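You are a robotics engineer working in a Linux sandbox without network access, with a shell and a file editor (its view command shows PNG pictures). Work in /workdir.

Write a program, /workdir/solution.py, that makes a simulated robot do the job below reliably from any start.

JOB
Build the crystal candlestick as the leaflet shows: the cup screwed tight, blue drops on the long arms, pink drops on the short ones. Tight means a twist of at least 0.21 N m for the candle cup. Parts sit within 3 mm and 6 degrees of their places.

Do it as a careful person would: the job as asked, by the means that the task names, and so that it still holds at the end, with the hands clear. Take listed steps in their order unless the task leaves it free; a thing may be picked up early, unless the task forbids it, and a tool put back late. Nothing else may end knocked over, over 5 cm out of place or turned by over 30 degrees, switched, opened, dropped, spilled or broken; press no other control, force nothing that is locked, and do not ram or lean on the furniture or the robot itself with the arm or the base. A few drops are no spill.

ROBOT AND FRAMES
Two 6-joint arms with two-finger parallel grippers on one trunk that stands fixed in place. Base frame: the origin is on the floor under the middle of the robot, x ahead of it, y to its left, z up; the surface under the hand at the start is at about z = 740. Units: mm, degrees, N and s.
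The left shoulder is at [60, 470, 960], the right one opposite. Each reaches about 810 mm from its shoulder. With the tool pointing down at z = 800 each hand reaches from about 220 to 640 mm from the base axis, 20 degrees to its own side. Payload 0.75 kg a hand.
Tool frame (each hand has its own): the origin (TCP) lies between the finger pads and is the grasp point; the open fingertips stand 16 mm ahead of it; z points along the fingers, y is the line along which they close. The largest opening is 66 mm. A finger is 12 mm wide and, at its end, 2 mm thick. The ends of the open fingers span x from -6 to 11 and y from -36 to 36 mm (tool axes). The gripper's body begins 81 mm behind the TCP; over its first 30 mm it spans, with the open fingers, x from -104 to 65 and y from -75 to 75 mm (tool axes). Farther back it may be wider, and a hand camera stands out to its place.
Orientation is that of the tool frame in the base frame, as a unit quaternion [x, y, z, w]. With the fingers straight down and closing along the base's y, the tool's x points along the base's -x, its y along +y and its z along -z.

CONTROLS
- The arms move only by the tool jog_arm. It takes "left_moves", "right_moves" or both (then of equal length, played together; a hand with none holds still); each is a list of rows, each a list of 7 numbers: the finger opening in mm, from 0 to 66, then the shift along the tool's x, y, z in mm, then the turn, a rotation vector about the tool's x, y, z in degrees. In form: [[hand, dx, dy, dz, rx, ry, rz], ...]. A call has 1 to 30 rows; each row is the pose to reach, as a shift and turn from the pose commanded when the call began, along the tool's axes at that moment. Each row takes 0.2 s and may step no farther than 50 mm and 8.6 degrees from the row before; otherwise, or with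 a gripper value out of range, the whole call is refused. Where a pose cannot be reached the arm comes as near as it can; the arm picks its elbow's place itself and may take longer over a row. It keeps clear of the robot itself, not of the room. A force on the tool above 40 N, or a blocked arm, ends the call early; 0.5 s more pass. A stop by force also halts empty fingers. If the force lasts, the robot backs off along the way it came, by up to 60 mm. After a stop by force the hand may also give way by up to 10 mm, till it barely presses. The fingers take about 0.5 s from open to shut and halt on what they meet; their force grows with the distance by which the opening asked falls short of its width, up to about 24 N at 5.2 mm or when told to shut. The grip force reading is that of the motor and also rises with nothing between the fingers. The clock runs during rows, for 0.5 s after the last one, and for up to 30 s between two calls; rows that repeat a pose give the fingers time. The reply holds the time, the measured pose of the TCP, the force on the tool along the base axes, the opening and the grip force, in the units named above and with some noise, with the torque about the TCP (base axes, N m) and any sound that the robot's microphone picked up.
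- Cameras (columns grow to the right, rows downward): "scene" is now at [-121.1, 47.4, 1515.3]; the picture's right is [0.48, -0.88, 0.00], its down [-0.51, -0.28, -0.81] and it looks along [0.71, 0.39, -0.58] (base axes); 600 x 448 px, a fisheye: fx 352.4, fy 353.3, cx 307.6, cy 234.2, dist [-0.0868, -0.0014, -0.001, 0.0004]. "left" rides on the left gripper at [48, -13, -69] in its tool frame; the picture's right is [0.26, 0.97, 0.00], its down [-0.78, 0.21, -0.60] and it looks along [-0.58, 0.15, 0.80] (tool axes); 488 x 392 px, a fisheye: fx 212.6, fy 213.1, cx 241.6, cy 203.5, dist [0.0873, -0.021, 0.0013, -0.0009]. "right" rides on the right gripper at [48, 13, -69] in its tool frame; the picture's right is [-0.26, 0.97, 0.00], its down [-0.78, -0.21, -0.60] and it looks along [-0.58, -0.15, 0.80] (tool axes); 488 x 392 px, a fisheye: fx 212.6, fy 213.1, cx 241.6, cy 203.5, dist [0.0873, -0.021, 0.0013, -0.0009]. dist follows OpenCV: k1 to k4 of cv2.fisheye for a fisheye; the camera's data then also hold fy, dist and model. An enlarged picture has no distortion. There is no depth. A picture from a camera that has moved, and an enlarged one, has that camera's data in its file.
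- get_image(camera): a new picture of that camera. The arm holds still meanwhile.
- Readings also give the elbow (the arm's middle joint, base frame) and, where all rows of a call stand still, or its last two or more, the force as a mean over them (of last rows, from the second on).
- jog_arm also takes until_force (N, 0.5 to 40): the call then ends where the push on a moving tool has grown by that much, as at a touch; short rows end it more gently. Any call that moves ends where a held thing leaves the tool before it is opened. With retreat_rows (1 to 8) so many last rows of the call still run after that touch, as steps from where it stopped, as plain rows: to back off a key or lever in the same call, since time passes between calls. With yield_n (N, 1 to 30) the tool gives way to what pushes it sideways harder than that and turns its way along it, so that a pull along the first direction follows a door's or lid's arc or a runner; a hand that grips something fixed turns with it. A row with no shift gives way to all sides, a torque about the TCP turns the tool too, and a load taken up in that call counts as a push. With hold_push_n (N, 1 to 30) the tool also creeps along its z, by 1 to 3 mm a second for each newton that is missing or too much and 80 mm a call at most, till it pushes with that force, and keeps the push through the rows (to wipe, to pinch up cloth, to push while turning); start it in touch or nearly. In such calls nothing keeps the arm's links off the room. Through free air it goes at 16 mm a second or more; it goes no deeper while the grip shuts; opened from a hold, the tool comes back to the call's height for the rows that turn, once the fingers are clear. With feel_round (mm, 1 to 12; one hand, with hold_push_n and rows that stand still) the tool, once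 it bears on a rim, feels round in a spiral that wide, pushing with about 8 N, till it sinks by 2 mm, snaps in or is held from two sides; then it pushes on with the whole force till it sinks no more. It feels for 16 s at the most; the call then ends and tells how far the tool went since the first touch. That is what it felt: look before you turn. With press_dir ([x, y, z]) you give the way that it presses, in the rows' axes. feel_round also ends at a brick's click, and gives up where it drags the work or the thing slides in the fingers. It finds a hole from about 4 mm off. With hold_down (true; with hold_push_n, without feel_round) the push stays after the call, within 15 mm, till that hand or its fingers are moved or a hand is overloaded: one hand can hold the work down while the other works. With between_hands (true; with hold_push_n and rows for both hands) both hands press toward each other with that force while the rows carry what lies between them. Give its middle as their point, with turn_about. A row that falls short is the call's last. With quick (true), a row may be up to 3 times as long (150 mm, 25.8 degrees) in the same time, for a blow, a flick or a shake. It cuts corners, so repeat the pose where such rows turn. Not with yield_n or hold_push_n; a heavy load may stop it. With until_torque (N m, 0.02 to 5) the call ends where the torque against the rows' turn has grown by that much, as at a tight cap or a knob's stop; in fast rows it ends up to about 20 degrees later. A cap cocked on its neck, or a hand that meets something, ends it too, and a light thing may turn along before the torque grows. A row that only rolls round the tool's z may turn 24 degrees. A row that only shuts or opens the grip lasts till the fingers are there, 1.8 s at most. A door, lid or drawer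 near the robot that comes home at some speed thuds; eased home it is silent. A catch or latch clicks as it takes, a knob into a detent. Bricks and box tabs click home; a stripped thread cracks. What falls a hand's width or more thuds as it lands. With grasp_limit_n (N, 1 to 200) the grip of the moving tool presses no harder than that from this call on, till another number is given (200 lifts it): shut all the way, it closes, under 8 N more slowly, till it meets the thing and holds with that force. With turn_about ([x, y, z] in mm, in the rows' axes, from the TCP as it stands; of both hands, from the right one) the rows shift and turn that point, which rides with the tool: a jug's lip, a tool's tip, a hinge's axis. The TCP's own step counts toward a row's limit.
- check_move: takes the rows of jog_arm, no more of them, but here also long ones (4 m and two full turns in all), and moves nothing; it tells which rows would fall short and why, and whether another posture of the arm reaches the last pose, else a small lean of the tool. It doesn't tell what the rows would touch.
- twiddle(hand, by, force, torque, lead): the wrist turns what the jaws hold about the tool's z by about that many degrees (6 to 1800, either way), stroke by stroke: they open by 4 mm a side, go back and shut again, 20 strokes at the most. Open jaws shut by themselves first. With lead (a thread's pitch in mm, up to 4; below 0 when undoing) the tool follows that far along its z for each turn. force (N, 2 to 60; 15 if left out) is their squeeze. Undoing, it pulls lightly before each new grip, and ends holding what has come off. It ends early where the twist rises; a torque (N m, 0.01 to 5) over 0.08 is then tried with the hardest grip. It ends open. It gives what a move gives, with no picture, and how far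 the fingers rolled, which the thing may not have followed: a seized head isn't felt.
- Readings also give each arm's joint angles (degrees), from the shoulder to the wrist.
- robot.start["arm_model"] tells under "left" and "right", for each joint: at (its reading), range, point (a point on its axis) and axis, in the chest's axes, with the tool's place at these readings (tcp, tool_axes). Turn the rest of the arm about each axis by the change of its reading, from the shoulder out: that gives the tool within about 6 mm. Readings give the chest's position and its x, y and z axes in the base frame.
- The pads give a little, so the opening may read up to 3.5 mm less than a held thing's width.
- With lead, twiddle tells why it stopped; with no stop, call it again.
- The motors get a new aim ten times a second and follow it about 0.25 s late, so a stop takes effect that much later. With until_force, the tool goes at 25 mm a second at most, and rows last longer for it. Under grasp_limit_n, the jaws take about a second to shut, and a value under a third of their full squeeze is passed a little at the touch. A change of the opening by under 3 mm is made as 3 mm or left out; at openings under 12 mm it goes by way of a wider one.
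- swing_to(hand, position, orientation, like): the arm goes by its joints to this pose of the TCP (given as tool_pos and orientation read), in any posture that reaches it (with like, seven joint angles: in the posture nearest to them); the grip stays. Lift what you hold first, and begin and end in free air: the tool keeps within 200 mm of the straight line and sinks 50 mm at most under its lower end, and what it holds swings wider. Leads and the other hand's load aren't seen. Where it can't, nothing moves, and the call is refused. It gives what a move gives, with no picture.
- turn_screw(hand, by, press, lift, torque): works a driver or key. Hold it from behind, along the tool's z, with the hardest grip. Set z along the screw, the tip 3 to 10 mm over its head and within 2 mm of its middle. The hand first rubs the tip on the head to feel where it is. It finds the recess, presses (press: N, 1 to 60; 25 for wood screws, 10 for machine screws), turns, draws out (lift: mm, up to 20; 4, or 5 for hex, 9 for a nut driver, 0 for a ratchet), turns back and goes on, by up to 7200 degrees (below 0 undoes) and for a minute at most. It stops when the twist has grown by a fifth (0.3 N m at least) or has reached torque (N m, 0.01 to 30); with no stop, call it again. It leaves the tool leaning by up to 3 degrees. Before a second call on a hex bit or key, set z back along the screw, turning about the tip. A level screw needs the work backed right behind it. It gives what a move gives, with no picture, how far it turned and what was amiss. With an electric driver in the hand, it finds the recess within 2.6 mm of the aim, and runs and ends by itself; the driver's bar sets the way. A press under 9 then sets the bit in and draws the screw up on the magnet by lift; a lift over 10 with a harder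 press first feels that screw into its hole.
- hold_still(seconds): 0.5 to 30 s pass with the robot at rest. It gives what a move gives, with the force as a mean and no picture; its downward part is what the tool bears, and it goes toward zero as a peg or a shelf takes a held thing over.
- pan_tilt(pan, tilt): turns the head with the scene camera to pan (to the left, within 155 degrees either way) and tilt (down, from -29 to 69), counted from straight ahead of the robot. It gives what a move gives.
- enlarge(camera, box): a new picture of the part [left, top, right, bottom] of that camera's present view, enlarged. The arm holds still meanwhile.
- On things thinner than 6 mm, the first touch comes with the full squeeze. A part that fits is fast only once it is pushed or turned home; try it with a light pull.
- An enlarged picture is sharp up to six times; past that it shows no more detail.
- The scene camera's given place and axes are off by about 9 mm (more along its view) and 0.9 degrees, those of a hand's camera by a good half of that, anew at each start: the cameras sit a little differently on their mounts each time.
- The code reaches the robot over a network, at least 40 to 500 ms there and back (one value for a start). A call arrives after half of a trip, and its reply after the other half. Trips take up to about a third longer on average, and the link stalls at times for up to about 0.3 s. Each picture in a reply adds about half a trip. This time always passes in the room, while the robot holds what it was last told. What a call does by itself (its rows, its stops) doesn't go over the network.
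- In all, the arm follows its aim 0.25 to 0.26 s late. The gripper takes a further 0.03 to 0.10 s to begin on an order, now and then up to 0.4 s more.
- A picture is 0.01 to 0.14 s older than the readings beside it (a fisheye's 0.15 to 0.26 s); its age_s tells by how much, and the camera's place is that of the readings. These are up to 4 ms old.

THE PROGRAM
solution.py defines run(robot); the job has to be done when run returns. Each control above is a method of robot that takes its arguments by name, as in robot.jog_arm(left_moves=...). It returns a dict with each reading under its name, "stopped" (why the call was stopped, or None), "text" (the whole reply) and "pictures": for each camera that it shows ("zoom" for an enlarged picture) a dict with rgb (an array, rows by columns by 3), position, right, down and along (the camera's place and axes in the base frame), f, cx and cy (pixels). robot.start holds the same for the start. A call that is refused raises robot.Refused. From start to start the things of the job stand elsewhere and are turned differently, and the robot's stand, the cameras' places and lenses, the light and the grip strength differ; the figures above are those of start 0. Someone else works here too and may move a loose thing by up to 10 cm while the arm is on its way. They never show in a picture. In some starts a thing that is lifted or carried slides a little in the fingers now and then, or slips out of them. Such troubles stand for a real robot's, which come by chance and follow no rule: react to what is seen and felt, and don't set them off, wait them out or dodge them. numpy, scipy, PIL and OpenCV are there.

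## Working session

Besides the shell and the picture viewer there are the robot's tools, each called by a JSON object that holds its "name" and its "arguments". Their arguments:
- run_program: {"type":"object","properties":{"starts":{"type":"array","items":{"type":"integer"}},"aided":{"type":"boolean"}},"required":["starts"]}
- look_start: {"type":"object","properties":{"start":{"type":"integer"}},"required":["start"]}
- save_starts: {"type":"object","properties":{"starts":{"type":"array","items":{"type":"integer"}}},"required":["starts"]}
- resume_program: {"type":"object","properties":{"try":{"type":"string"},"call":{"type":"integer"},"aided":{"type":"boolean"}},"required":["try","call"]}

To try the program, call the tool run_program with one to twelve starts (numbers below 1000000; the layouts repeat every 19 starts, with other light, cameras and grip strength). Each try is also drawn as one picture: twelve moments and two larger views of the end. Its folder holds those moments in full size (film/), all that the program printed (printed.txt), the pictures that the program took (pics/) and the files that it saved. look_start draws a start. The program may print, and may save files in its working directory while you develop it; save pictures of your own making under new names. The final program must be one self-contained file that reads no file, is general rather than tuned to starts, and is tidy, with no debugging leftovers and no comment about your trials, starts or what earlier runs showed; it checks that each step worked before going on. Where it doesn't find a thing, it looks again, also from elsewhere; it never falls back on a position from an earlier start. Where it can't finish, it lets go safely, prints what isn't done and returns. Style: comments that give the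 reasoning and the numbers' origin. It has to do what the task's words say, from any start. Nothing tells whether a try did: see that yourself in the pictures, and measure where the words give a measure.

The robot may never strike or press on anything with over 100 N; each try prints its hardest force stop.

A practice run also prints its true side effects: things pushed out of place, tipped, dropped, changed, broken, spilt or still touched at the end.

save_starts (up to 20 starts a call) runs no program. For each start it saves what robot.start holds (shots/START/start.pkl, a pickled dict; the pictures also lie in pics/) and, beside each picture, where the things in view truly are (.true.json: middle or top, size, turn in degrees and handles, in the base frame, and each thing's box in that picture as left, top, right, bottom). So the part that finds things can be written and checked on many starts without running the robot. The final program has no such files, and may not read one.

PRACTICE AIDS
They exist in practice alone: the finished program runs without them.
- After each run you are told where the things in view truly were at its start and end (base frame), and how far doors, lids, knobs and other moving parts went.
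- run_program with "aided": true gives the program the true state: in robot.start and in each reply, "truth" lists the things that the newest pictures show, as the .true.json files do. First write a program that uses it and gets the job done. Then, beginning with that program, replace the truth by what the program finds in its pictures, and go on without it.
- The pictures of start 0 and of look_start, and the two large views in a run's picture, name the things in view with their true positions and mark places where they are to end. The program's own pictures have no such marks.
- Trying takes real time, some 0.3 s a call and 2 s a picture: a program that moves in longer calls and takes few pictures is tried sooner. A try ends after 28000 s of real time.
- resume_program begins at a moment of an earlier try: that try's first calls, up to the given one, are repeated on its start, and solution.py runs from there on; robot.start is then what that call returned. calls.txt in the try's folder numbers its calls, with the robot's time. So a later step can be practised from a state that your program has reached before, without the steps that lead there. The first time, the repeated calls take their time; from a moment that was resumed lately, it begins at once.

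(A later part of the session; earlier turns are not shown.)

```bash
cd /workdir && wc -l src/*.py && cat src/a_head.py src/b_shapes.py src/c_see.py
```

```text
   155 src/a_head.py
   134 src/b_shapes.py
   214 src/c_see.py
   335 src/d_world.py
   118 src/e_survey.py
   307 src/f_hand.py
   195 src/g_plan.py
   269 src/h_bench.py
   452 src/i_job.py
    84 src/z_dbg.py
  2263 total
"""Builds the crystal candlestick of the leaflet.

The arms' readings are off by millimetres and degrees, so nothing is taken on trust: the outlines
of the parts are fitted in enlarged pictures, and one Kalman filter learns from these fits where
the parts are and how arms and cameras differ from their readings. All lengths are in mm and all
angles in radians, unless multiplied by DEG.
"""
import itertools
from collections import Counter
from functools import partial

import cv2
import numpy as np
from scipy.spatial import ConvexHull
from scipy.spatial.transform import Rotation

DEG = np.pi / 180
TABLE = 740.0
X, Y, Z = np.eye(3)
SIDES = ('left', 'right')


class Setback(Exception):
    """A step did not work out; the message says what was seen or felt."""


# ---------------------------------------------------------------- frames

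def turn(vector):
    return cv2.Rodrigues(np.asarray(vector, float))[0]


def frame(place=(0, 0, 0), axes=np.eye(3)):
    pose = np.eye(4)
    pose[:3, :3], pose[:3, 3] = axes, place
    return pose


def inverse(pose):
    return frame(-pose[:3, 3] @ pose[:3, :3], pose[:3, :3].T)


def carry(pose, points):
    return np.asarray(points, float) @ pose[:3, :3].T + pose[:3, 3]


def shifted(pose, shift):
    return frame(pose[:3, 3] + shift, pose[:3, :3])


def nudged(pose, twist):
    """The pose shifted by twist[:3] and turned by twist[3:] about its own origin."""
    return frame(pose[:3, 3] + twist[:3], turn(twist[3:]) @ pose[:3, :3])


def between(first, second):
    """The twist that nudges the first pose into the second."""
    spin = Rotation.from_matrix(second[:3, :3] @ first[:3, :3].T).as_rotvec()
    return np.r_[second[:3, 3] - first[:3, 3], spin]


def upright(place, yaw=0.0):
    return frame(place, turn(yaw * Z))


def heading(vector):
    return np.arctan2(vector[1], vector[0])


def level(angle):
    return np.array([np.cos(angle), np.sin(angle), 0.0])


def on_table(pose):
    """The pose set straight and onto the table."""
    return upright([pose[0, 3], pose[1, 3], TABLE], heading(pose[:, 0]))


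def wrapped(angle, period=2 * np.pi):
    return (angle + period / 2) % period - period / 2


def lean_of(pose):
    return np.arccos(np.clip(pose[2, 2], -1, 1))


def tool_axes(yaw, tilt):
    """Fingers closing level and leaning by tilt toward the heading yaw, the camera behind them."""
    return turn(yaw * Z) @ turn(-tilt * Y) @ np.diag([-1.0, 1.0, -1.0])


def lever(point, axes=np.eye(3)):
    """Maps a twist about this point, along these axes, to the same twist about the origin."""
    matrix = np.zeros((6, 6))
    matrix[:3, :3] = matrix[3:, 3:] = axes
    matrix[:3, 3:] = np.cross(point, axes.T).T
    return matrix


def spread(shift, spin):
    """Standard deviations of a twist from mm and degrees, one or three of each."""
    return np.r_[np.ones(3) * shift, np.ones(3) * spin * DEG]


# ---------------------------------------------------------------- arm geometry

# From robot.start["arm_model"]: shoulder to elbow to wrist to TCP. The elbow sits 60 mm off the
# upper arm's line, which bends the zero of two joints by 11.2 degrees.
UPPER_ARM, FOREARM, HAND, ELBOW_BEND = 305.9, 300.0, 199.7, 11.22 * DEG
SHOULDER = {'left': np.array([60.0, 470.0, 960.0]), 'right': np.array([60.0, -470.0, 960.0])}
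MIRROR = {'left': -1, 'right': 1}
# The joints' ranges less a margin. Elbow and wrist stay bent: a straight elbow may fold the other
# way, and the two rolls of a straight wrist line up.
JOINT_LOW = np.array([-120, -95, 17, -100, 14, -168]) * DEG
JOINT_HIGH = np.array([120, 67, 150, 100, 120, 168]) * DEG


def forward(side, q):
    """The tool's pose, and a point on and the direction of each joint's axis."""
    sign, shoulder = MIRROR[side], SHOULDER[side]
    upper = turn(sign * q[0] * Z) @ turn((q[1] + ELBOW_BEND) * Y)
    elbow = shoulder + UPPER_ARM * upper[:, 2]
    fore = upper @ turn((q[2] - ELBOW_BEND) * Y) @ turn(sign * q[3] * Z)
    wrist = elbow + FOREARM * fore[:, 2]
    tool = fore @ turn(q[4] * Y) @ turn(sign * q[5] * Z)
    points = np.array([shoulder, shoulder, elbow, wrist, wrist, wrist])
    axes = np.array([sign * Z, upper[:, 1], upper[:, 1], sign * fore[:, 2], fore[:, 1],
                     sign * tool[:, 2]])
    return frame(wrist + HAND * tool[:, 2], tool), points, axes


def joints_for(side, pose, least_bend=0.0):
    """Joint angles, elbow up, for this pose or the nearest that leaves the elbow so far bent."""
    sign = MIRROR[side]
    wrist = pose[:3, 3] - HAND * pose[:3, 2] - SHOULDER[side]
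    bend = np.arccos(np.clip((wrist @ wrist - UPPER_ARM ** 2 - FOREARM ** 2)
                             / (2 * UPPER_ARM * FOREARM), -1, np.cos(least_bend)))
    pitch = (np.arctan2(np.hypot(wrist[0], wrist[1]), wrist[2])
             - np.arctan2(FOREARM * np.sin(bend), UPPER_ARM + FOREARM * np.cos(bend)))
    rest = (turn(heading(wrist) * Z) @ turn((pitch + bend) * Y)).T @ pose[:3, :3]
    return np.array([sign * heading(wrist), pitch - ELBOW_BEND, bend + ELBOW_BEND,
                     sign * heading(rest[:, 2]), np.arccos(np.clip(rest[2, 2], -1, 1)),
                     sign * np.arctan2(rest[2, 1], -rest[2, 0])])


def gravity_load(tool, points, axes, payload=0.0):
    """Rough weight torque on each joint in N m, for links of about 1 kg each."""
    masses = ((1.0, (points[0] + points[2]) / 2, 2), (1.0, (points[2] + points[3]) / 2, 3),
              (1.0, carry(tool, [10, 0, -110]), 6), (payload, tool[:3, 3], 6))
    load = np.zeros(6)
    for mass, centre, count in masses:
        load[:count] -= 0.00981 * mass * np.cross(axes, centre - points)[:count, 2]
    return load


# ---------------------------------------------------------------- shapes
# Measured in enlarged pictures. A part's origin is the middle of its underside.

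class Piece:
    """A convex solid of one colour. Its true edges may lie `rough` off, as rounded ones do."""

    def __init__(self, colour, corners, rough=0.05):
        self.colour, self.rough, self.corners = colour, rough, np.asarray(corners, float)
        self.planes = np.unique(ConvexHull(self.corners).equations.round(5), axis=0)
        self.centre = self.corners.mean(0)
        self.radius = np.linalg.norm(self.corners - self.centre, axis=1).max()

    def entry(self, eye, rays):
        """How far along each ray, in ray lengths, it enters the piece; infinite if it misses."""
        rate = rays @ self.planes[:, :3].T + 1e-12
        meet = -(self.planes[:, :3] @ eye + self.planes[:, 3]) / rate
        enter = np.where(rate < 0, meet, -np.inf).max(1)
        leave = np.where(rate > 0, meet, np.inf).min(1)
        return np.where((enter < leave) & (leave > 0), enter, np.inf)

    def distance(self, points):
        """A lower bound of each point's distance; negative inside."""
        return (points @ self.planes[:, :3].T + self.planes[:, 3]).max(-1)


def lathe(profile, sides=24):
    return np.array([radius * level(2 * np.pi * k / sides) + height * Z
                     for radius, height in profile for k in range(sides)])


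def block(xs, ys, zs):
    return np.array(list(itertools.product(xs, ys, zs)), float)


STEM_TOP, KEY_TOP, CROWN_SEAT, COLLAR_TOP = 153.0, 145.0, 130.0, 32.0
HUB_HEIGHT, RING_RADIUS, WIRE = 16.0, 10.0, 1.22
ARM_LENGTH = {'blue': 84.0, 'pink': 62.0}
DROP_HEIGHT = {'blue': 82.0, 'pink': 60.0}
HOLDER_TOP, DROP_PITCH, DROP_FOOTING = 26.0, 46.0, 8.0      # its holes: their spacing and floor


def crown_pieces():
    pieces = [Piece('gold', lathe([(11.5, 0), (11.5, 15.3), (10.8, HUB_HEIGHT)]))]
    for k in range(8):
        end, width = ARM_LENGTH['pink' if k % 2 else 'blue'], (-1.4, 1.4)
        for xs, zs in (((11, end), (0, 3)), ((end - 3, end), (3, 8)),
                       ((end - 16, end - 13), (3, 7))):
            pieces.append(Piece('gold', block(xs, width, zs) @ turn(k * 45 * DEG * Z).T))
    return pieces


def drop_pieces(colour):
    """The prism, its cap and the ring, which stands in the y-z plane."""
    top = DROP_HEIGHT[colour]
    pieces = [Piece(colour, lathe([(3, 0), (7.25, 8), (7.25, top - 29.2), (4.9, top - 24.2)], 8),
                    rough=0.12),
              Piece('gold', lathe([(4.8, top - 24.2), (2.2, top - 19.2)], 16))]
    section = lathe([(WIRE, 0)], 8) + (RING_RADIUS - WIRE) * Y
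    for k in range(16):
        ends = np.vstack([section @ turn(step * np.pi / 8 * X).T for step in (k, k + 1)])
        pieces.append(Piece('gold', ends + (top - RING_RADIUS) * Z))
    return pieces


SHAPES = {
    'foot': [Piece('dark', block((-50, 50), (-50, 50), (0, 21)), rough=0.8),
             Piece('gold', lathe([(20, 21), (20, 24), (10, COLLAR_TOP)]), rough=0.6),
             Piece('gold', lathe([(4.4, COLLAR_TOP), (4.4, 130)], 16)),
             Piece('gold', block((-3.1, 3.1), (-3.1, 3.1), (130, KEY_TOP))),
             Piece('gold', lathe([(3, KEY_TOP), (3, STEM_TOP - 1), (2.2, STEM_TOP)], 16))],
    # The beads have 12 and 10 facets; these are their mean radii.
    'round bead': [Piece('purple', lathe([(10.9, 0), (19.6, 6), (23.7, 15), (23.7, 27),
                                          (19.6, 36), (10.9, 42)]), rough=0.3)],
    'long bead': [Piece('teal', lathe([(8.9, 0), (13.8, 8.5), (16.7, 21), (16.7, 35),
                                       (13.8, 47.5), (8.9, 56)]), rough=0.3)],
    'crown': crown_pieces(),
    'cup': [Piece('gold', lathe([(9.5, 0), (9.5, 9.5)])),
            Piece('gold', lathe([(10, 9.5), (14.5, 14.5), (15.1, 31)]), rough=0.2)],
    'candle': [Piece('red', lathe([(10.5, 0), (10.5, 61), (4, 68)]))],
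    'blue': drop_pieces('blue'),
    'pink': drop_pieces('pink'),
    'blue holder': [Piece('wood', block((-95, 95), (-22, 22), (0, HOLDER_TOP)))],
    'pink holder': [Piece('wood', block((-95, 95), (-22, 22), (0, HOLDER_TOP)))],
}
HOLES = [frame([(k - 1.5) * DROP_PITCH, 0, DROP_FOOTING]) for k in range(4)]
# The part of a drop's prism that sticks out of its holder.
PRISMS = {colour: Piece(colour, lathe([(7.25, HOLDER_TOP - DROP_FOOTING), (7.25, top - 29.2),
                                       (4.9, top - 24.2)], 8), rough=0.5)
          for colour, top in DROP_HEIGHT.items()}
# For each kind: the height at which the pads take it, how far ahead of the TCP that is on the
# pads, and its width there. The crown is taken by its hub, above the arms; a drop by its ring.
GRIPS = {'foot': (100, 4, 8.8), 'round bead': (21, 8, 47), 'long bead': (28, 8, 33),
         'crown': (11, 10, 23), 'cup': (23, 6, 30), 'candle': (48, 5, 21),
         'blue': (DROP_HEIGHT['blue'] - RING_RADIUS, 10, 20),
         'pink': (DROP_HEIGHT['pink'] - RING_RADIUS, 10, 20)}


def surface_points(pieces, spacing=8.0):
    """Points all over a shape, to keep the hand away from."""
    points = []
    for piece in pieces:
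        grid = block(*(np.linspace(low, high, int((high - low) / spacing) + 2)
                       for low, high in zip(piece.corners.min(0), piece.corners.max(0))))
        points += [piece.corners, grid[abs(piece.distance(grid)) < 2]]
    points = np.vstack(points)
    return points[np.unique(np.round(points / 6), axis=0, return_index=True)[1]]


SURFACES = {kind: surface_points(pieces) for kind, pieces in SHAPES.items()}
HULLS = {kind: Piece('hull', points) for kind, points in SURFACES.items()}
RADIUS = {kind: np.hypot(points[:, 0], points[:, 1]).max() for kind, points in SURFACES.items()}

# One finger in the tool frame, y counted outward from its pad: the tapering tip, and the arch
# behind it, which only hides things and bumps into them.
FINGER_TIP = np.vstack([block((-2.4, 7.5), (0, 2), [16]),
                        [[-16.4, 3.9, -25], [12.2, 3.9, -25], [-7.4, 20, -25], [15.9, 19.7, -25]]])
FINGER_ARCH = np.vstack([FINGER_TIP[4:], block((-24, 24), (4, 40), (-50, -81))])
FINGERS = {sign: [Piece('finger', FINGER_TIP * [1, sign, 1]),
                  Piece('finger', FINGER_ARCH * [1, sign, 1])] for sign in (-1, 1)}
# The gripper's body as the manual gives it, and the camera that stands out from it.
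HAND_BODY = [Piece('finger', block((-104, 65), (-75, 75), (-81, -111))),
             Piece('finger', block((-104, 75), (-75, 75), (-111, -230))),
             Piece('finger', block((30, 72), (-36, 36), (-60, -111)))]


# The robot's own platform, which juts out toward the table.
PLATFORM = Piece('finger', block((-400, 180), (-700, 700), (600, 838)))


def finger_solids(tool, opening):
    return [(piece, tool @ frame(sign * opening / 2 * Y))
            for sign, pieces in FINGERS.items() for piece in pieces]


# ---------------------------------------------------------------- pictures

# Hue, half its range (degrees) and the saturation from which a colour counts fully, once the
# picture is divided by the table's colour. The beads' facets are nearly grey at a grazing angle.
COLOURS = {'gold': (40, 24, 0.5), 'purple': (280, 36, 0.14), 'teal': (190, 24, 0.12),
           'blue': (205, 28, 0.35), 'pink': (344, 22, 0.42), 'red': (2, 17, 0.33)}


def table_colour(rgb):
    """The commonest colour among the brighter pixels, which is the table's."""
    pixels = cv2.resize(rgb, (80, 80), interpolation=cv2.INTER_AREA).reshape(-1, 3) + 1.0
    pixels = pixels[pixels[:, 1] >= np.percentile(pixels[:, 1], 50)]
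    tint = pixels / pixels[:, 1:2]
    centre = np.median(tint, axis=0)
    for width in (0.1, 0.05, 0.03):
        weight = np.exp(-0.5 * ((tint - centre) ** 2).sum(1) / width ** 2) + 1e-12
        centre = weight @ tint / weight.sum()
    return centre


def camera_pose(data):
    axes = np.array([data['right'], data['down'], data['along']], float).T
    return frame(data['position'], Rotation.from_matrix(axes).as_matrix())


def fisheye_pixels(data, points):
    """Where points given in the camera's axes lie in its plain picture."""
    off_axis = np.hypot(points[:, 0], points[:, 1]) + 1e-9
    angle = np.arctan2(off_axis, points[:, 2])
    bent = angle * np.polyval(np.r_[data['dist'][::-1], 1], angle ** 2)
    return ([data['cx'], data['cy']]
            + points[:, :2] * (bent / off_axis)[:, None] * [data['f'], data['fy']])


def sample(image, pixels):
    pixels = np.asarray(pixels, np.float32)
    return cv2.remap(image, pixels[..., 0], pixels[..., 1], cv2.INTER_LINEAR,
                     borderMode=cv2.BORDER_REPLICATE)


class Picture:
    """An enlarged picture, scaled so that the lit table is about 1 in all three colours."""

    def __init__(self, camera, data, white):
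        self.camera = camera
        self.focal, self.middle = data['f'], np.array([data['cx'], data['cy']])
        rgb = (data['rgb'] / white).astype(np.float32)
        self.rgb = rgb / max(float(np.percentile(rgb[::4, ::4, 1], 85)), 20.0)
        self.size = np.array(rgb.shape[1::-1])
        self.hsv = cv2.cvtColor(cv2.GaussianBlur(self.rgb, (0, 0), 0.8) + 0.02, cv2.COLOR_RGB2HSV)
        self.cache = {}

    def project(self, points):
        """Pixels of points given in the camera's axes."""
        return self.middle + self.focal * points[..., :2] / np.maximum(points[..., 2:], 1.0)

    def inside(self, pixels, border=4):
        return ((pixels >= border) & (pixels < self.size - border)).all(-1)

    def mask(self, colour):
        """From 0 to 1, how much each pixel has this colour."""
        if colour not in self.cache:
            hue, saturation, value = cv2.split(self.hsv)
            if colour in COLOURS:
                middle, width, full = COLOURS[colour]
                mask = (np.clip((width - abs(wrapped(hue - middle, 360))) / 8, 0, 1)
                        * np.clip(2 * saturation / full - 1, 0, 1))
            else:
                mask = np.clip((0.62 - value) / 0.25, 0, 1) * np.clip(3 - 5 * saturation, 0, 1)
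            self.cache[colour] = mask.astype(np.float32)
        return self.cache[colour]

    def slope(self, colour, blur):
        """The blurred mask's gradient, of length 1 at a clean edge."""
        if (colour, blur) not in self.cache:
            soft = cv2.GaussianBlur(self.mask(colour), (0, 0), blur)
            self.cache[colour, blur] = cv2.merge(
                [cv2.Sobel(soft, -1, dx, 1 - dx, scale=np.hypot(blur, 0.8) * 2.5 / 8)
                 for dx in (1, 0)])
        return self.cache[colour, blur]


class Outline:
    """Points along the visible outline of some solids, all given in the camera's axes."""

    def __init__(self, picture, solids, others, pivot, keep=None):
        self.picture = picture
        found = [self.trace(piece, pose) for piece, pose in solids]
        self.points, self.normals = (np.vstack([part[k] for part in found]) for k in (0, 1))
        counts = [len(part[0]) for part in found]
        self.colours = np.repeat([piece.colour for piece, _ in solids], counts)
        rough = np.repeat([piece.rough for piece, _ in solids], counts)
        self.blur = np.hypot(0.6, rough * picture.focal / self.points[:, 2])    # pixels
        self.pixels = picture.project(self.points)
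        self.select(picture.inside(self.pixels) & (self.points[:, 2] > 20))
        if keep:
            self.select(keep(self.points))
        self.select(~self.hidden(solids + others))
        # How each pixel moves under a twist of the solids about the pivot.
        x, y, z = self.points.T
        by_shift = picture.focal * np.array([[1 / z, 0 * z, -x / z ** 2],
                                             [0 * z, 1 / z, -y / z ** 2]]).transpose(2, 0, 1)
        by_spin = np.cross((self.points - pivot)[:, None], by_shift)
        self.motion = np.concatenate([by_shift, by_spin], axis=2)
        self.across = np.einsum('ni,nij->nj', self.normals, self.motion)

    def __len__(self):
        return len(self.points)

    def select(self, chosen):
        for name in ('points', 'normals', 'colours', 'blur', 'pixels'):
            setattr(self, name, getattr(self, name)[chosen])

    def trace(self, piece, pose, spacing=4.0):
        """Evenly spaced points round one solid's silhouette, with their outward normals."""
        corners = carry(pose, piece.corners)
        pixels = self.picture.project(corners)
        hull = cv2.convexHull(pixels.astype(np.float32), returnPoints=False)[:, 0]
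        ahead = np.roll(hull, -1)
        edges = pixels[ahead] - pixels[hull]
        lengths = np.hypot(*edges.T) + 1e-9
        run = np.r_[0, np.cumsum(lengths)]
        stops = np.arange(spacing / 2, run[-1], max(spacing, run[-1] / 600))
        k = np.searchsorted(run, stops) - 1
        share = ((stops - run[k]) / lengths[k])[:, None]
        first, second = corners[hull[k]], corners[ahead[k]]
        # Even steps in the picture are even steps in the inverse of depth.
        near, far = (1 - share) / np.maximum(first[:, 2:], 1), share / np.maximum(second[:, 2:], 1)
        return (near * first + far * second) / (near + far), edges[k, ::-1] * [1, -1] / lengths[k, None]

    def hidden(self, solids):
        """Points with something in front of them, or with their own colour just outside."""
        outside = (self.pixels + 2 * self.normals - self.picture.middle) / self.picture.focal
        rays = np.c_[outside, np.ones(len(self))] * self.points[:, 2:]
        ways = rays / np.linalg.norm(rays, axis=1, keepdims=True)
        hidden = np.zeros(len(self), bool)
        for piece, pose in solids:
            centre = carry(pose, piece.centre)
            near = np.flatnonzero(centre @ centre - (ways @ centre) ** 2 < piece.radius ** 2)
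            if len(near):
                depth = piece.entry(-pose[:3, 3] @ pose[:3, :3], rays[near] @ pose[:3, :3])
                hidden[near] |= (depth < 1) | (np.isfinite(depth) & (self.colours[near] == piece.colour))
        return hidden

    def search(self, doubt, random):
        """The twist within this covariance that lays the outline best on its colours' borders.

        Random twists are scored on ever sharper masks, each round breeding from the best.
        """
        some = random.permutation(len(self))[:130]
        pixels, normals, colours = self.pixels[some], self.normals[some], self.colours[some]

        def score(twists, blur):
            moved = pixels + np.einsum('nij,hj->hni', self.motion[some], twists, optimize=True)
            slopes = [(sample(self.picture.slope(colour, blur), moved[:, colours == colour])
                       * normals[colours == colour]).sum(2) for colour in sorted(set(colours))]
            return np.clip(-np.hstack(slopes), -0.3, 0.7).mean(1)

        reach = np.sqrt(np.trace(self.across.T @ self.across @ doubt) / len(self))
        blurs = [blur for blur in (12, 8, 5, 3, 2) if blur < reach / 1.5] + [1.2]
        return self.breed(np.zeros(6), 2 * doubt, doubt, blurs, score, random)

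    def settle(self, now, doubt, random, reach=7):
        """The like on edges of any colour, since facets seen at a grazing angle lose theirs."""
        steps, _, fitting = self.profiles(reach)
        fitting = np.sqrt(np.clip(fitting, 0, 0.4)).astype(np.float32)
        rows = np.arange(len(self))

        def score(twists, blur):
            soft = cv2.GaussianBlur(fitting, (13, 1), 2 * blur)
            columns = np.rint(((twists - now) @ self.across.T - steps[0]) * 2).astype(int)
            return 2 * soft[rows, np.clip(columns, 0, len(steps) - 1)].mean(1)

        first = np.linalg.inv(np.linalg.inv(doubt) + self.across.T @ self.across / len(self))
        return self.breed(now, first, doubt, (1.5, 1.0, 0.7), score, random)

    def breed(self, start, step, doubt, blurs, score, random):
        best, belief = start[None], np.linalg.inv(doubt)
        for blur in blurs:
            twists = np.vstack([best, best[random.integers(len(best), size=900)]
                                + random.standard_normal((900, 6)) @ np.linalg.cholesky(step).T])
            merit = score(twists, blur) - 0.004 * ((twists @ belief) * twists).sum(1)
            best = twists[np.argsort(-merit)[:12]]
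            step = np.linalg.inv(belief + self.across.T @ self.across / len(self) * 3 / blur ** 2)
        return best[0]

    def profiles(self, reach):
        """Along each point's normal: the contrast, and the part of it that suits the outline."""
        steps = np.arange(-reach - 2.5, reach + 2.6, 0.5)
        line = self.pixels[:, None] + steps[:, None] * self.normals[:, None]
        sideways = self.normals[:, None, ::-1] * [1, -1]
        shade = sum(sample(self.picture.rgb, line + k * sideways) for k in (-1, 0, 1)) / 3
        own = np.zeros(line.shape[:2])
        for colour in set(self.colours):
            chosen = self.colours == colour
            own[chosen] = sample(self.picture.mask(colour), line[chosen])
        contrast = np.linalg.norm(shade[:, 3:-7] - shade[:, 7:-3], axis=2)
        return steps[5:-5], contrast, contrast * (0.4 + 0.6 * own[:, :-10]) * (1 - 0.75 * own[:, 10:])

    def edges(self, reach):
        """For each point, how far out the nearest fitting edge lies (pixels) and its strength."""
        steps, contrast, fitting = self.profiles(reach)
        peak = (fitting * np.exp(-0.5 * (steps / reach) ** 2)).argmax(1)
        window = np.clip(peak[:, None] + np.arange(-2, 3), 0, len(steps) - 1)
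        weight = np.take_along_axis(contrast, window, 1) ** 3 + 1e-12
        return (weight * steps[window]).sum(1) / weight.sum(1), fitting[np.arange(len(self)), peak]

    def colour_share(self):
        """How much of the band just inside the outline has the right colour."""
        inner = self.pixels[:, None] - self.normals[:, None] * np.array([1.5, 3.0, 8.0])[:, None]
        return sum(sample(self.picture.mask(colour), inner[self.colours == colour]).max(1).sum()
                   for colour in set(self.colours)) / len(self)
```

```bash
cd /workdir && cat src/h_bench.py
```

```text
# ---------------------------------------------------------------- taking and setting down

# Doubt (mm, degrees) about a part that was left alone for a while, and about one just let go.
LEFT_ALONE, LET_GO = spread([3, 3, 0], [0, 0, 2]), STANDING + spread([2, 2, 0], [0, 0, 3])
# Doubt about a part in the fingers, in the tool's axes: the pads fix y, but not x and z.
IN_FINGERS, SLID = spread([1, 0.4, 1], [1, 2, 1]), spread([4, 0.5, 4], [2, 8, 2])
ASKEW = spread([8, 8, 1], [8, 8, 10])
FOOT_MASS = 0.5
SEARCH_SPOTS = block((290, 520), (0, 230, -230), [TABLE])


class Bench:
    """Both hands and the head camera at the table: finds parts, takes them and sets them down."""

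    def __init__(self, robot):
        self.robot, self.world, self.table, self.site = robot, World(), None, None
        self.head = HeadCamera(self.world.errors, robot.start['pictures']['scene'])
        self.hands = [Hand(robot, self.world, side) for side in SIDES]
        self.world.arms = dict(zip(SIDES, self.hands))

    def part(self, kind):
        return self.world.all(kind)[0]

    def loose(self):
        """All that should be on the table by itself; an empty holder is of no more concern."""
        return [thing for thing in self.world.things if not thing.parent and thing.marks()[0] and thing.kind in MARKS]

    def overview(self):
        for hand in self.hands:
            hand.park()
        return Survey(self.world, panorama(self.robot, self.head))

    def find_all(self):
        self.robot.pan_tilt(pan=0, tilt=45)
        self.head.given = camera_pose(self.robot.get_image(camera='scene')['pictures']['scene'])
        for hand in self.hands:
            hand.swing(hand.joints_to(hand.parking()))
            hand.parked = True
        survey = self.overview()
        for kind in MARKS:
            survey.find(self.part(kind))
        survey.map_table()
        for hand in self.hands:
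            self.calibrate(hand)
        for thing in self.loose():
            if thing.missing:
                self.search(thing, survey)
        # By now it is better known where the head camera is.
        self.table = survey.map_table()

    def calibrate(self, hand):
        """Looks at the parts from very different postures, which brings out the arm's errors."""
        known = [thing for thing in self.loose() if not thing.missing]
        own = self.part('crown' if hand.name == 'left' else 'blue holder')
        spots = [thing.place for thing in (own, self.part('foot')) if thing in known]
        views = ([tool for spot in spots for tool in viewpoints(hand, spot + 40 * Z, 190)]
                 or viewpoints(hand, SEARCH_SPOTS[0], 260))
        finger_fits = 0
        for tool in varied(hand, views, 5):
            self.reach(hand, tool)
            if finger_fits < 2:
                finger_fits += hand.look_at_fingers()
            seen = [thing for thing in known if hand.sees(thing.place + 20 * Z)]
            seen.sort(key=lambda thing: np.linalg.norm(thing.place - hand.eye[:3, 3])
                      - 2 * RADIUS[thing.kind])
            for thing in seen[:3]:
                hand.look(thing)
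        if not finger_fits:
            raise Setback(f'the {hand.name} camera does not make out its fingers')
        DBG.say('zeros', self.world.errors.x[hand.zeros] / DEG, 'camera', self.world.errors.x[hand.camera] / spread(1, 1))  #D

    def look_again(self):
        """Finds anew whatever the head camera no longer sees where it was."""
        survey = self.overview()
        gone = []
        for thing in self.loose():
            thing.loosen(LEFT_ALONE)
            if thing.missing or not self.world.fit(survey.picture, thing):
                gone.append(thing)
        for thing in [thing for thing in gone if not survey.find(thing)]:
            self.search(thing, survey)

    def search(self, thing, survey):
        """With the hands' cameras: where it was, where the head sees its colour, then all over."""
        DBG.step('search', thing.kind)  #D
        spots = [thing.place] * (not thing.missing) + list(survey.sightings(thing, 2))
        for spot in spots + list(SEARCH_SPOTS):
            hand = self.nearer_hand(spot)
            for tool in viewpoints(hand, spot, 220)[:4:3]:
                self.reach(hand, tool)
                if not thing.missing and hand.sees(thing.place) and hand.look(thing):
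                    return
                if Survey(self.world, hand.picture(spot[None], 170)).find(thing):
                    return
        thing.put(NOWHERE, STANDING)

    def nearer_hand(self, place):
        return min(self.hands, key=lambda hand: level_distance(place, SHOULDER[hand.name]))

    def reach(self, hand, tool):
        for other in self.hands:
            if other is not hand:
                other.park()
        hand.travel(tool)

    def sight(self, hand, thing):
        if hand.look(thing):
            return
        thing.root.loosen(2 * LEFT_ALONE)
        if hand.look(thing):
            return
        if isinstance(thing.parent, Holder):
            # A drop that has been brushed may stand turned and askew in its hole.
            picture = hand.picture_of(thing, margin=20)
            poses = turned(thing.base[:3, 3], 20)[:9]
            _, own = self.world.best_fit(picture, thing, poses, ASKEW)
            if own is not None:
                thing.put(own, 2 * IN_HOLE, thing.parent)
                if self.world.fit(picture, thing):
                    return
        raise Setback(f'the {thing.name} is not where it was')

    def confirm(self, hand, thing):
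        """Makes sure that a part just let go has stayed, if need be by looks from elsewhere."""
        if hand.look(thing):
            return
        thing.loosen(spread(2, 3))
        for tool in viewpoints(hand, carry(thing.pose, HULLS[thing.kind].centre), 150)[::3]:
            self.reach(hand, tool)
            if hand.look(thing):
                return
        thing.put(NOWHERE, STANDING)
        raise Setback(f'the {thing.name} has not stayed where it was put')

    def take(self, hand, thing, grip, cramped=False):
        """Closes in on the thing with a look at each stage, and grips it."""
        DBG.step('take', thing.kind, hand.name, 'tilt', lean_of(frame(axes=-grip[:3, :3])) / DEG)  #D
        hand.grip = opening_for(thing.kind, cramped)
        self.reach(hand, backed(thing.pose @ grip, 100 if thing.kind == 'foot' else 75))
        thing.loosen(LEFT_ALONE)
        for distance in (30, 0):
            self.sight(hand, thing)
            if min(hand.room(thing.pose @ grip, self.world.obstacles([thing]), hand.grip)) < 0:
                raise Setback(f'the {thing.name} has to be taken in another way')
            hand.move(backed(thing.pose @ grip, distance))
        hand.look(thing)
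        hand.settle(thing.pose @ grip, 1.5)
        hand.fingers(0)
        DBG.say('   width', hand.opening)  #D
        if not hand.grips(thing.kind):
            raise Setback(f'the fingers shut to {hand.opening:.0f} mm on the {thing.name}')
        # The pads have pushed it to their middle and set its axis parallel to them.
        own = inverse(hand.tool) @ thing.pose
        own[:3, :3] = turn(own[1, 2] * np.cross(Y, own[:3, 2])) @ own[:3, :3]
        own[1, 3] -= carry(own, thing.pivot)[1]
        thing.put(own, IN_FINGERS, hand)
        hand.held, hand.payload = thing, FOOT_MASS * (thing.kind == 'foot')

    def check_hold(self, hand):
        """Looks how the part sits in the fingers now; it may have slid or swung on the pads."""
        thing = hand.held
        thing.loosen(IN_FINGERS / 2)
        if not hand.grips(thing.kind):
            raise Setback(f'the {thing.name} has slipped out')
        if hand.look(thing, least=0.6):
            return
        picture, pads = hand.picture_of(thing, margin=25), frame(carry(thing.own, thing.pivot))
        swung = [pads @ frame(axes=turn(angle * DEG * Y)) @ inverse(pads) @ thing.own
                 for angle in range(-45, 46, 15)]
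        _, own = self.world.best_fit(picture, thing, swung, SLID)
        if own is None:
            raise Setback(f'the {thing.name} is not seen in the fingers')
        thing.put(own, SLID / 2, hand)
        self.world.fit(picture, thing)

    def let_go(self, hand, pose, doubt, parent=None):
        """Opens the fingers; the part is then expected in this pose."""
        thing, hand.held, hand.payload = hand.held, None, 0.0
        thing.put(pose, doubt, parent)
        hand.fingers(opening_for(thing.kind))

    def fetch(self, thing, goals, rise):
        """Takes the thing so that it can be set into one of the goals; None if no grip serves."""
        if thing.missing:
            raise Setback(f'the {thing.name} is nowhere to be seen')
        for cramped in (False, True):
            way = best_way(self.hands, thing, goals, rise, cramped)
            if way:
                hand, grip = way
                self.take(hand, thing, grip, cramped)
                hand.move(shifted(hand.tool, (15 if thing.kind == 'foot' else 30) * Z), learn=False)
                return hand
        return None

    def set_down(self, hand, goals, holder=None):
        """Onto the table or into a holder. The heavy foot is kept just over the table."""
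        thing = hand.held
        DBG.step('set down', thing.kind)  #D
        _, goal = best_setting(hand, thing.kind, inverse(thing.own), goals, 30)

        def tool(height):
            return shifted(goal, height * Z) @ inverse(thing.own)

        if thing.kind == 'foot':
            hand.move(tool(15), learn=False)
        else:
            self.reach(hand, tool(35))
        self.check_hold(hand)
        if holder:
            hand.settle(tool(25))
        hand.move(tool(5), 0.3, learn=False)
        hand.payload = 0.0
        hand.move(tool(-2), 0.15, learn=False)
        if holder:
            self.let_go(hand, inverse(holder.pose) @ goal, 2 * IN_HOLE, holder)
        else:
            self.let_go(hand, on_table(thing.pose), LET_GO)
        hand.move(backed(hand.tool, 100 if thing.kind == 'foot' else 60))
        self.confirm(hand, thing)

    def set_aside(self, thing):
        """A drop goes back into a free hole, anything else to a free place on the table."""
        holder = self.part(thing.kind + ' holder') if thing.kind in DROP_HEIGHT else None
        if holder:
            choices = [turned(carry(holder.pose, hole[:3, 3]), 180, holder.yaw) for hole in HOLES
                       if all(level_distance(drop.own[:3, 3], hole[:3, 3]) > 20
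                              for drop in holder.marks()[1])]
        else:
            choices = [turned(place)
                       for place in spare_places(self.world, self.table, thing, self.site)]
        for goals in choices:
            hand = thing.hand or self.fetch(thing, goals, 35)
            if hand and np.isfinite(best_setting(hand, thing.kind, inverse(thing.own), goals, 35)[0]):
                return self.set_down(hand, goals, holder)
        raise Setback(f'there is no place to set the {thing.name} aside')

    def withdraw(self, hand):
        """Out of whatever it was at: straight up with a part, straight back without."""
        thing, foot = hand.held, self.part('foot')
        hand.fingers(hand.grip)
        if thing and not hand.grips(thing.kind):
            hand.held, hand.payload = None, 0.0
            thing.put(on_table(thing.pose) if thing is foot else NOWHERE, LET_GO)
        if hand.held is foot:
            self.set_down(hand, [on_table(foot.pose)])
        elif hand.held:
            outward = carry(thing.pose, thing.pivot) - foot.place
            away = np.hypot(*outward[:2])
            if away < ARM_LENGTH.get(thing.kind, 0) + 5 and abs(outward[2] - CROWN_SEAT) < 15:
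                # Its ring may be on a hook: over the end post and off it.
                hand.move(shifted(hand.tool, (CROWN_SEAT + 4 - outward[2]) * Z), 0.12, learn=False)
                hand.move(shifted(hand.tool, 30 * level(heading(outward))), 0.12, learn=False)
            rise = max(30, (away < 30) * (TABLE + STEM_TOP + 40 - thing.place[2]))
            hand.move(shifted(hand.tool, rise * Z), 0.3, learn=False)
        elif not hand.parked:
            hand.fingers(min(OPEN, max(hand.grip, hand.opening + 14)))
            if min(hand.room(hand.tool, self.world.obstacles())) < 30:
                hand.move(backed(hand.tool, 50), 0.3, learn=False)

    def recover(self):
        """After a setback: hands clear, all parts found again, and nothing held."""
        for hand in self.hands:
            self.withdraw(hand)
        self.look_again()
        for hand in self.hands:
            if hand.held:
                self.set_aside(hand.held)
```

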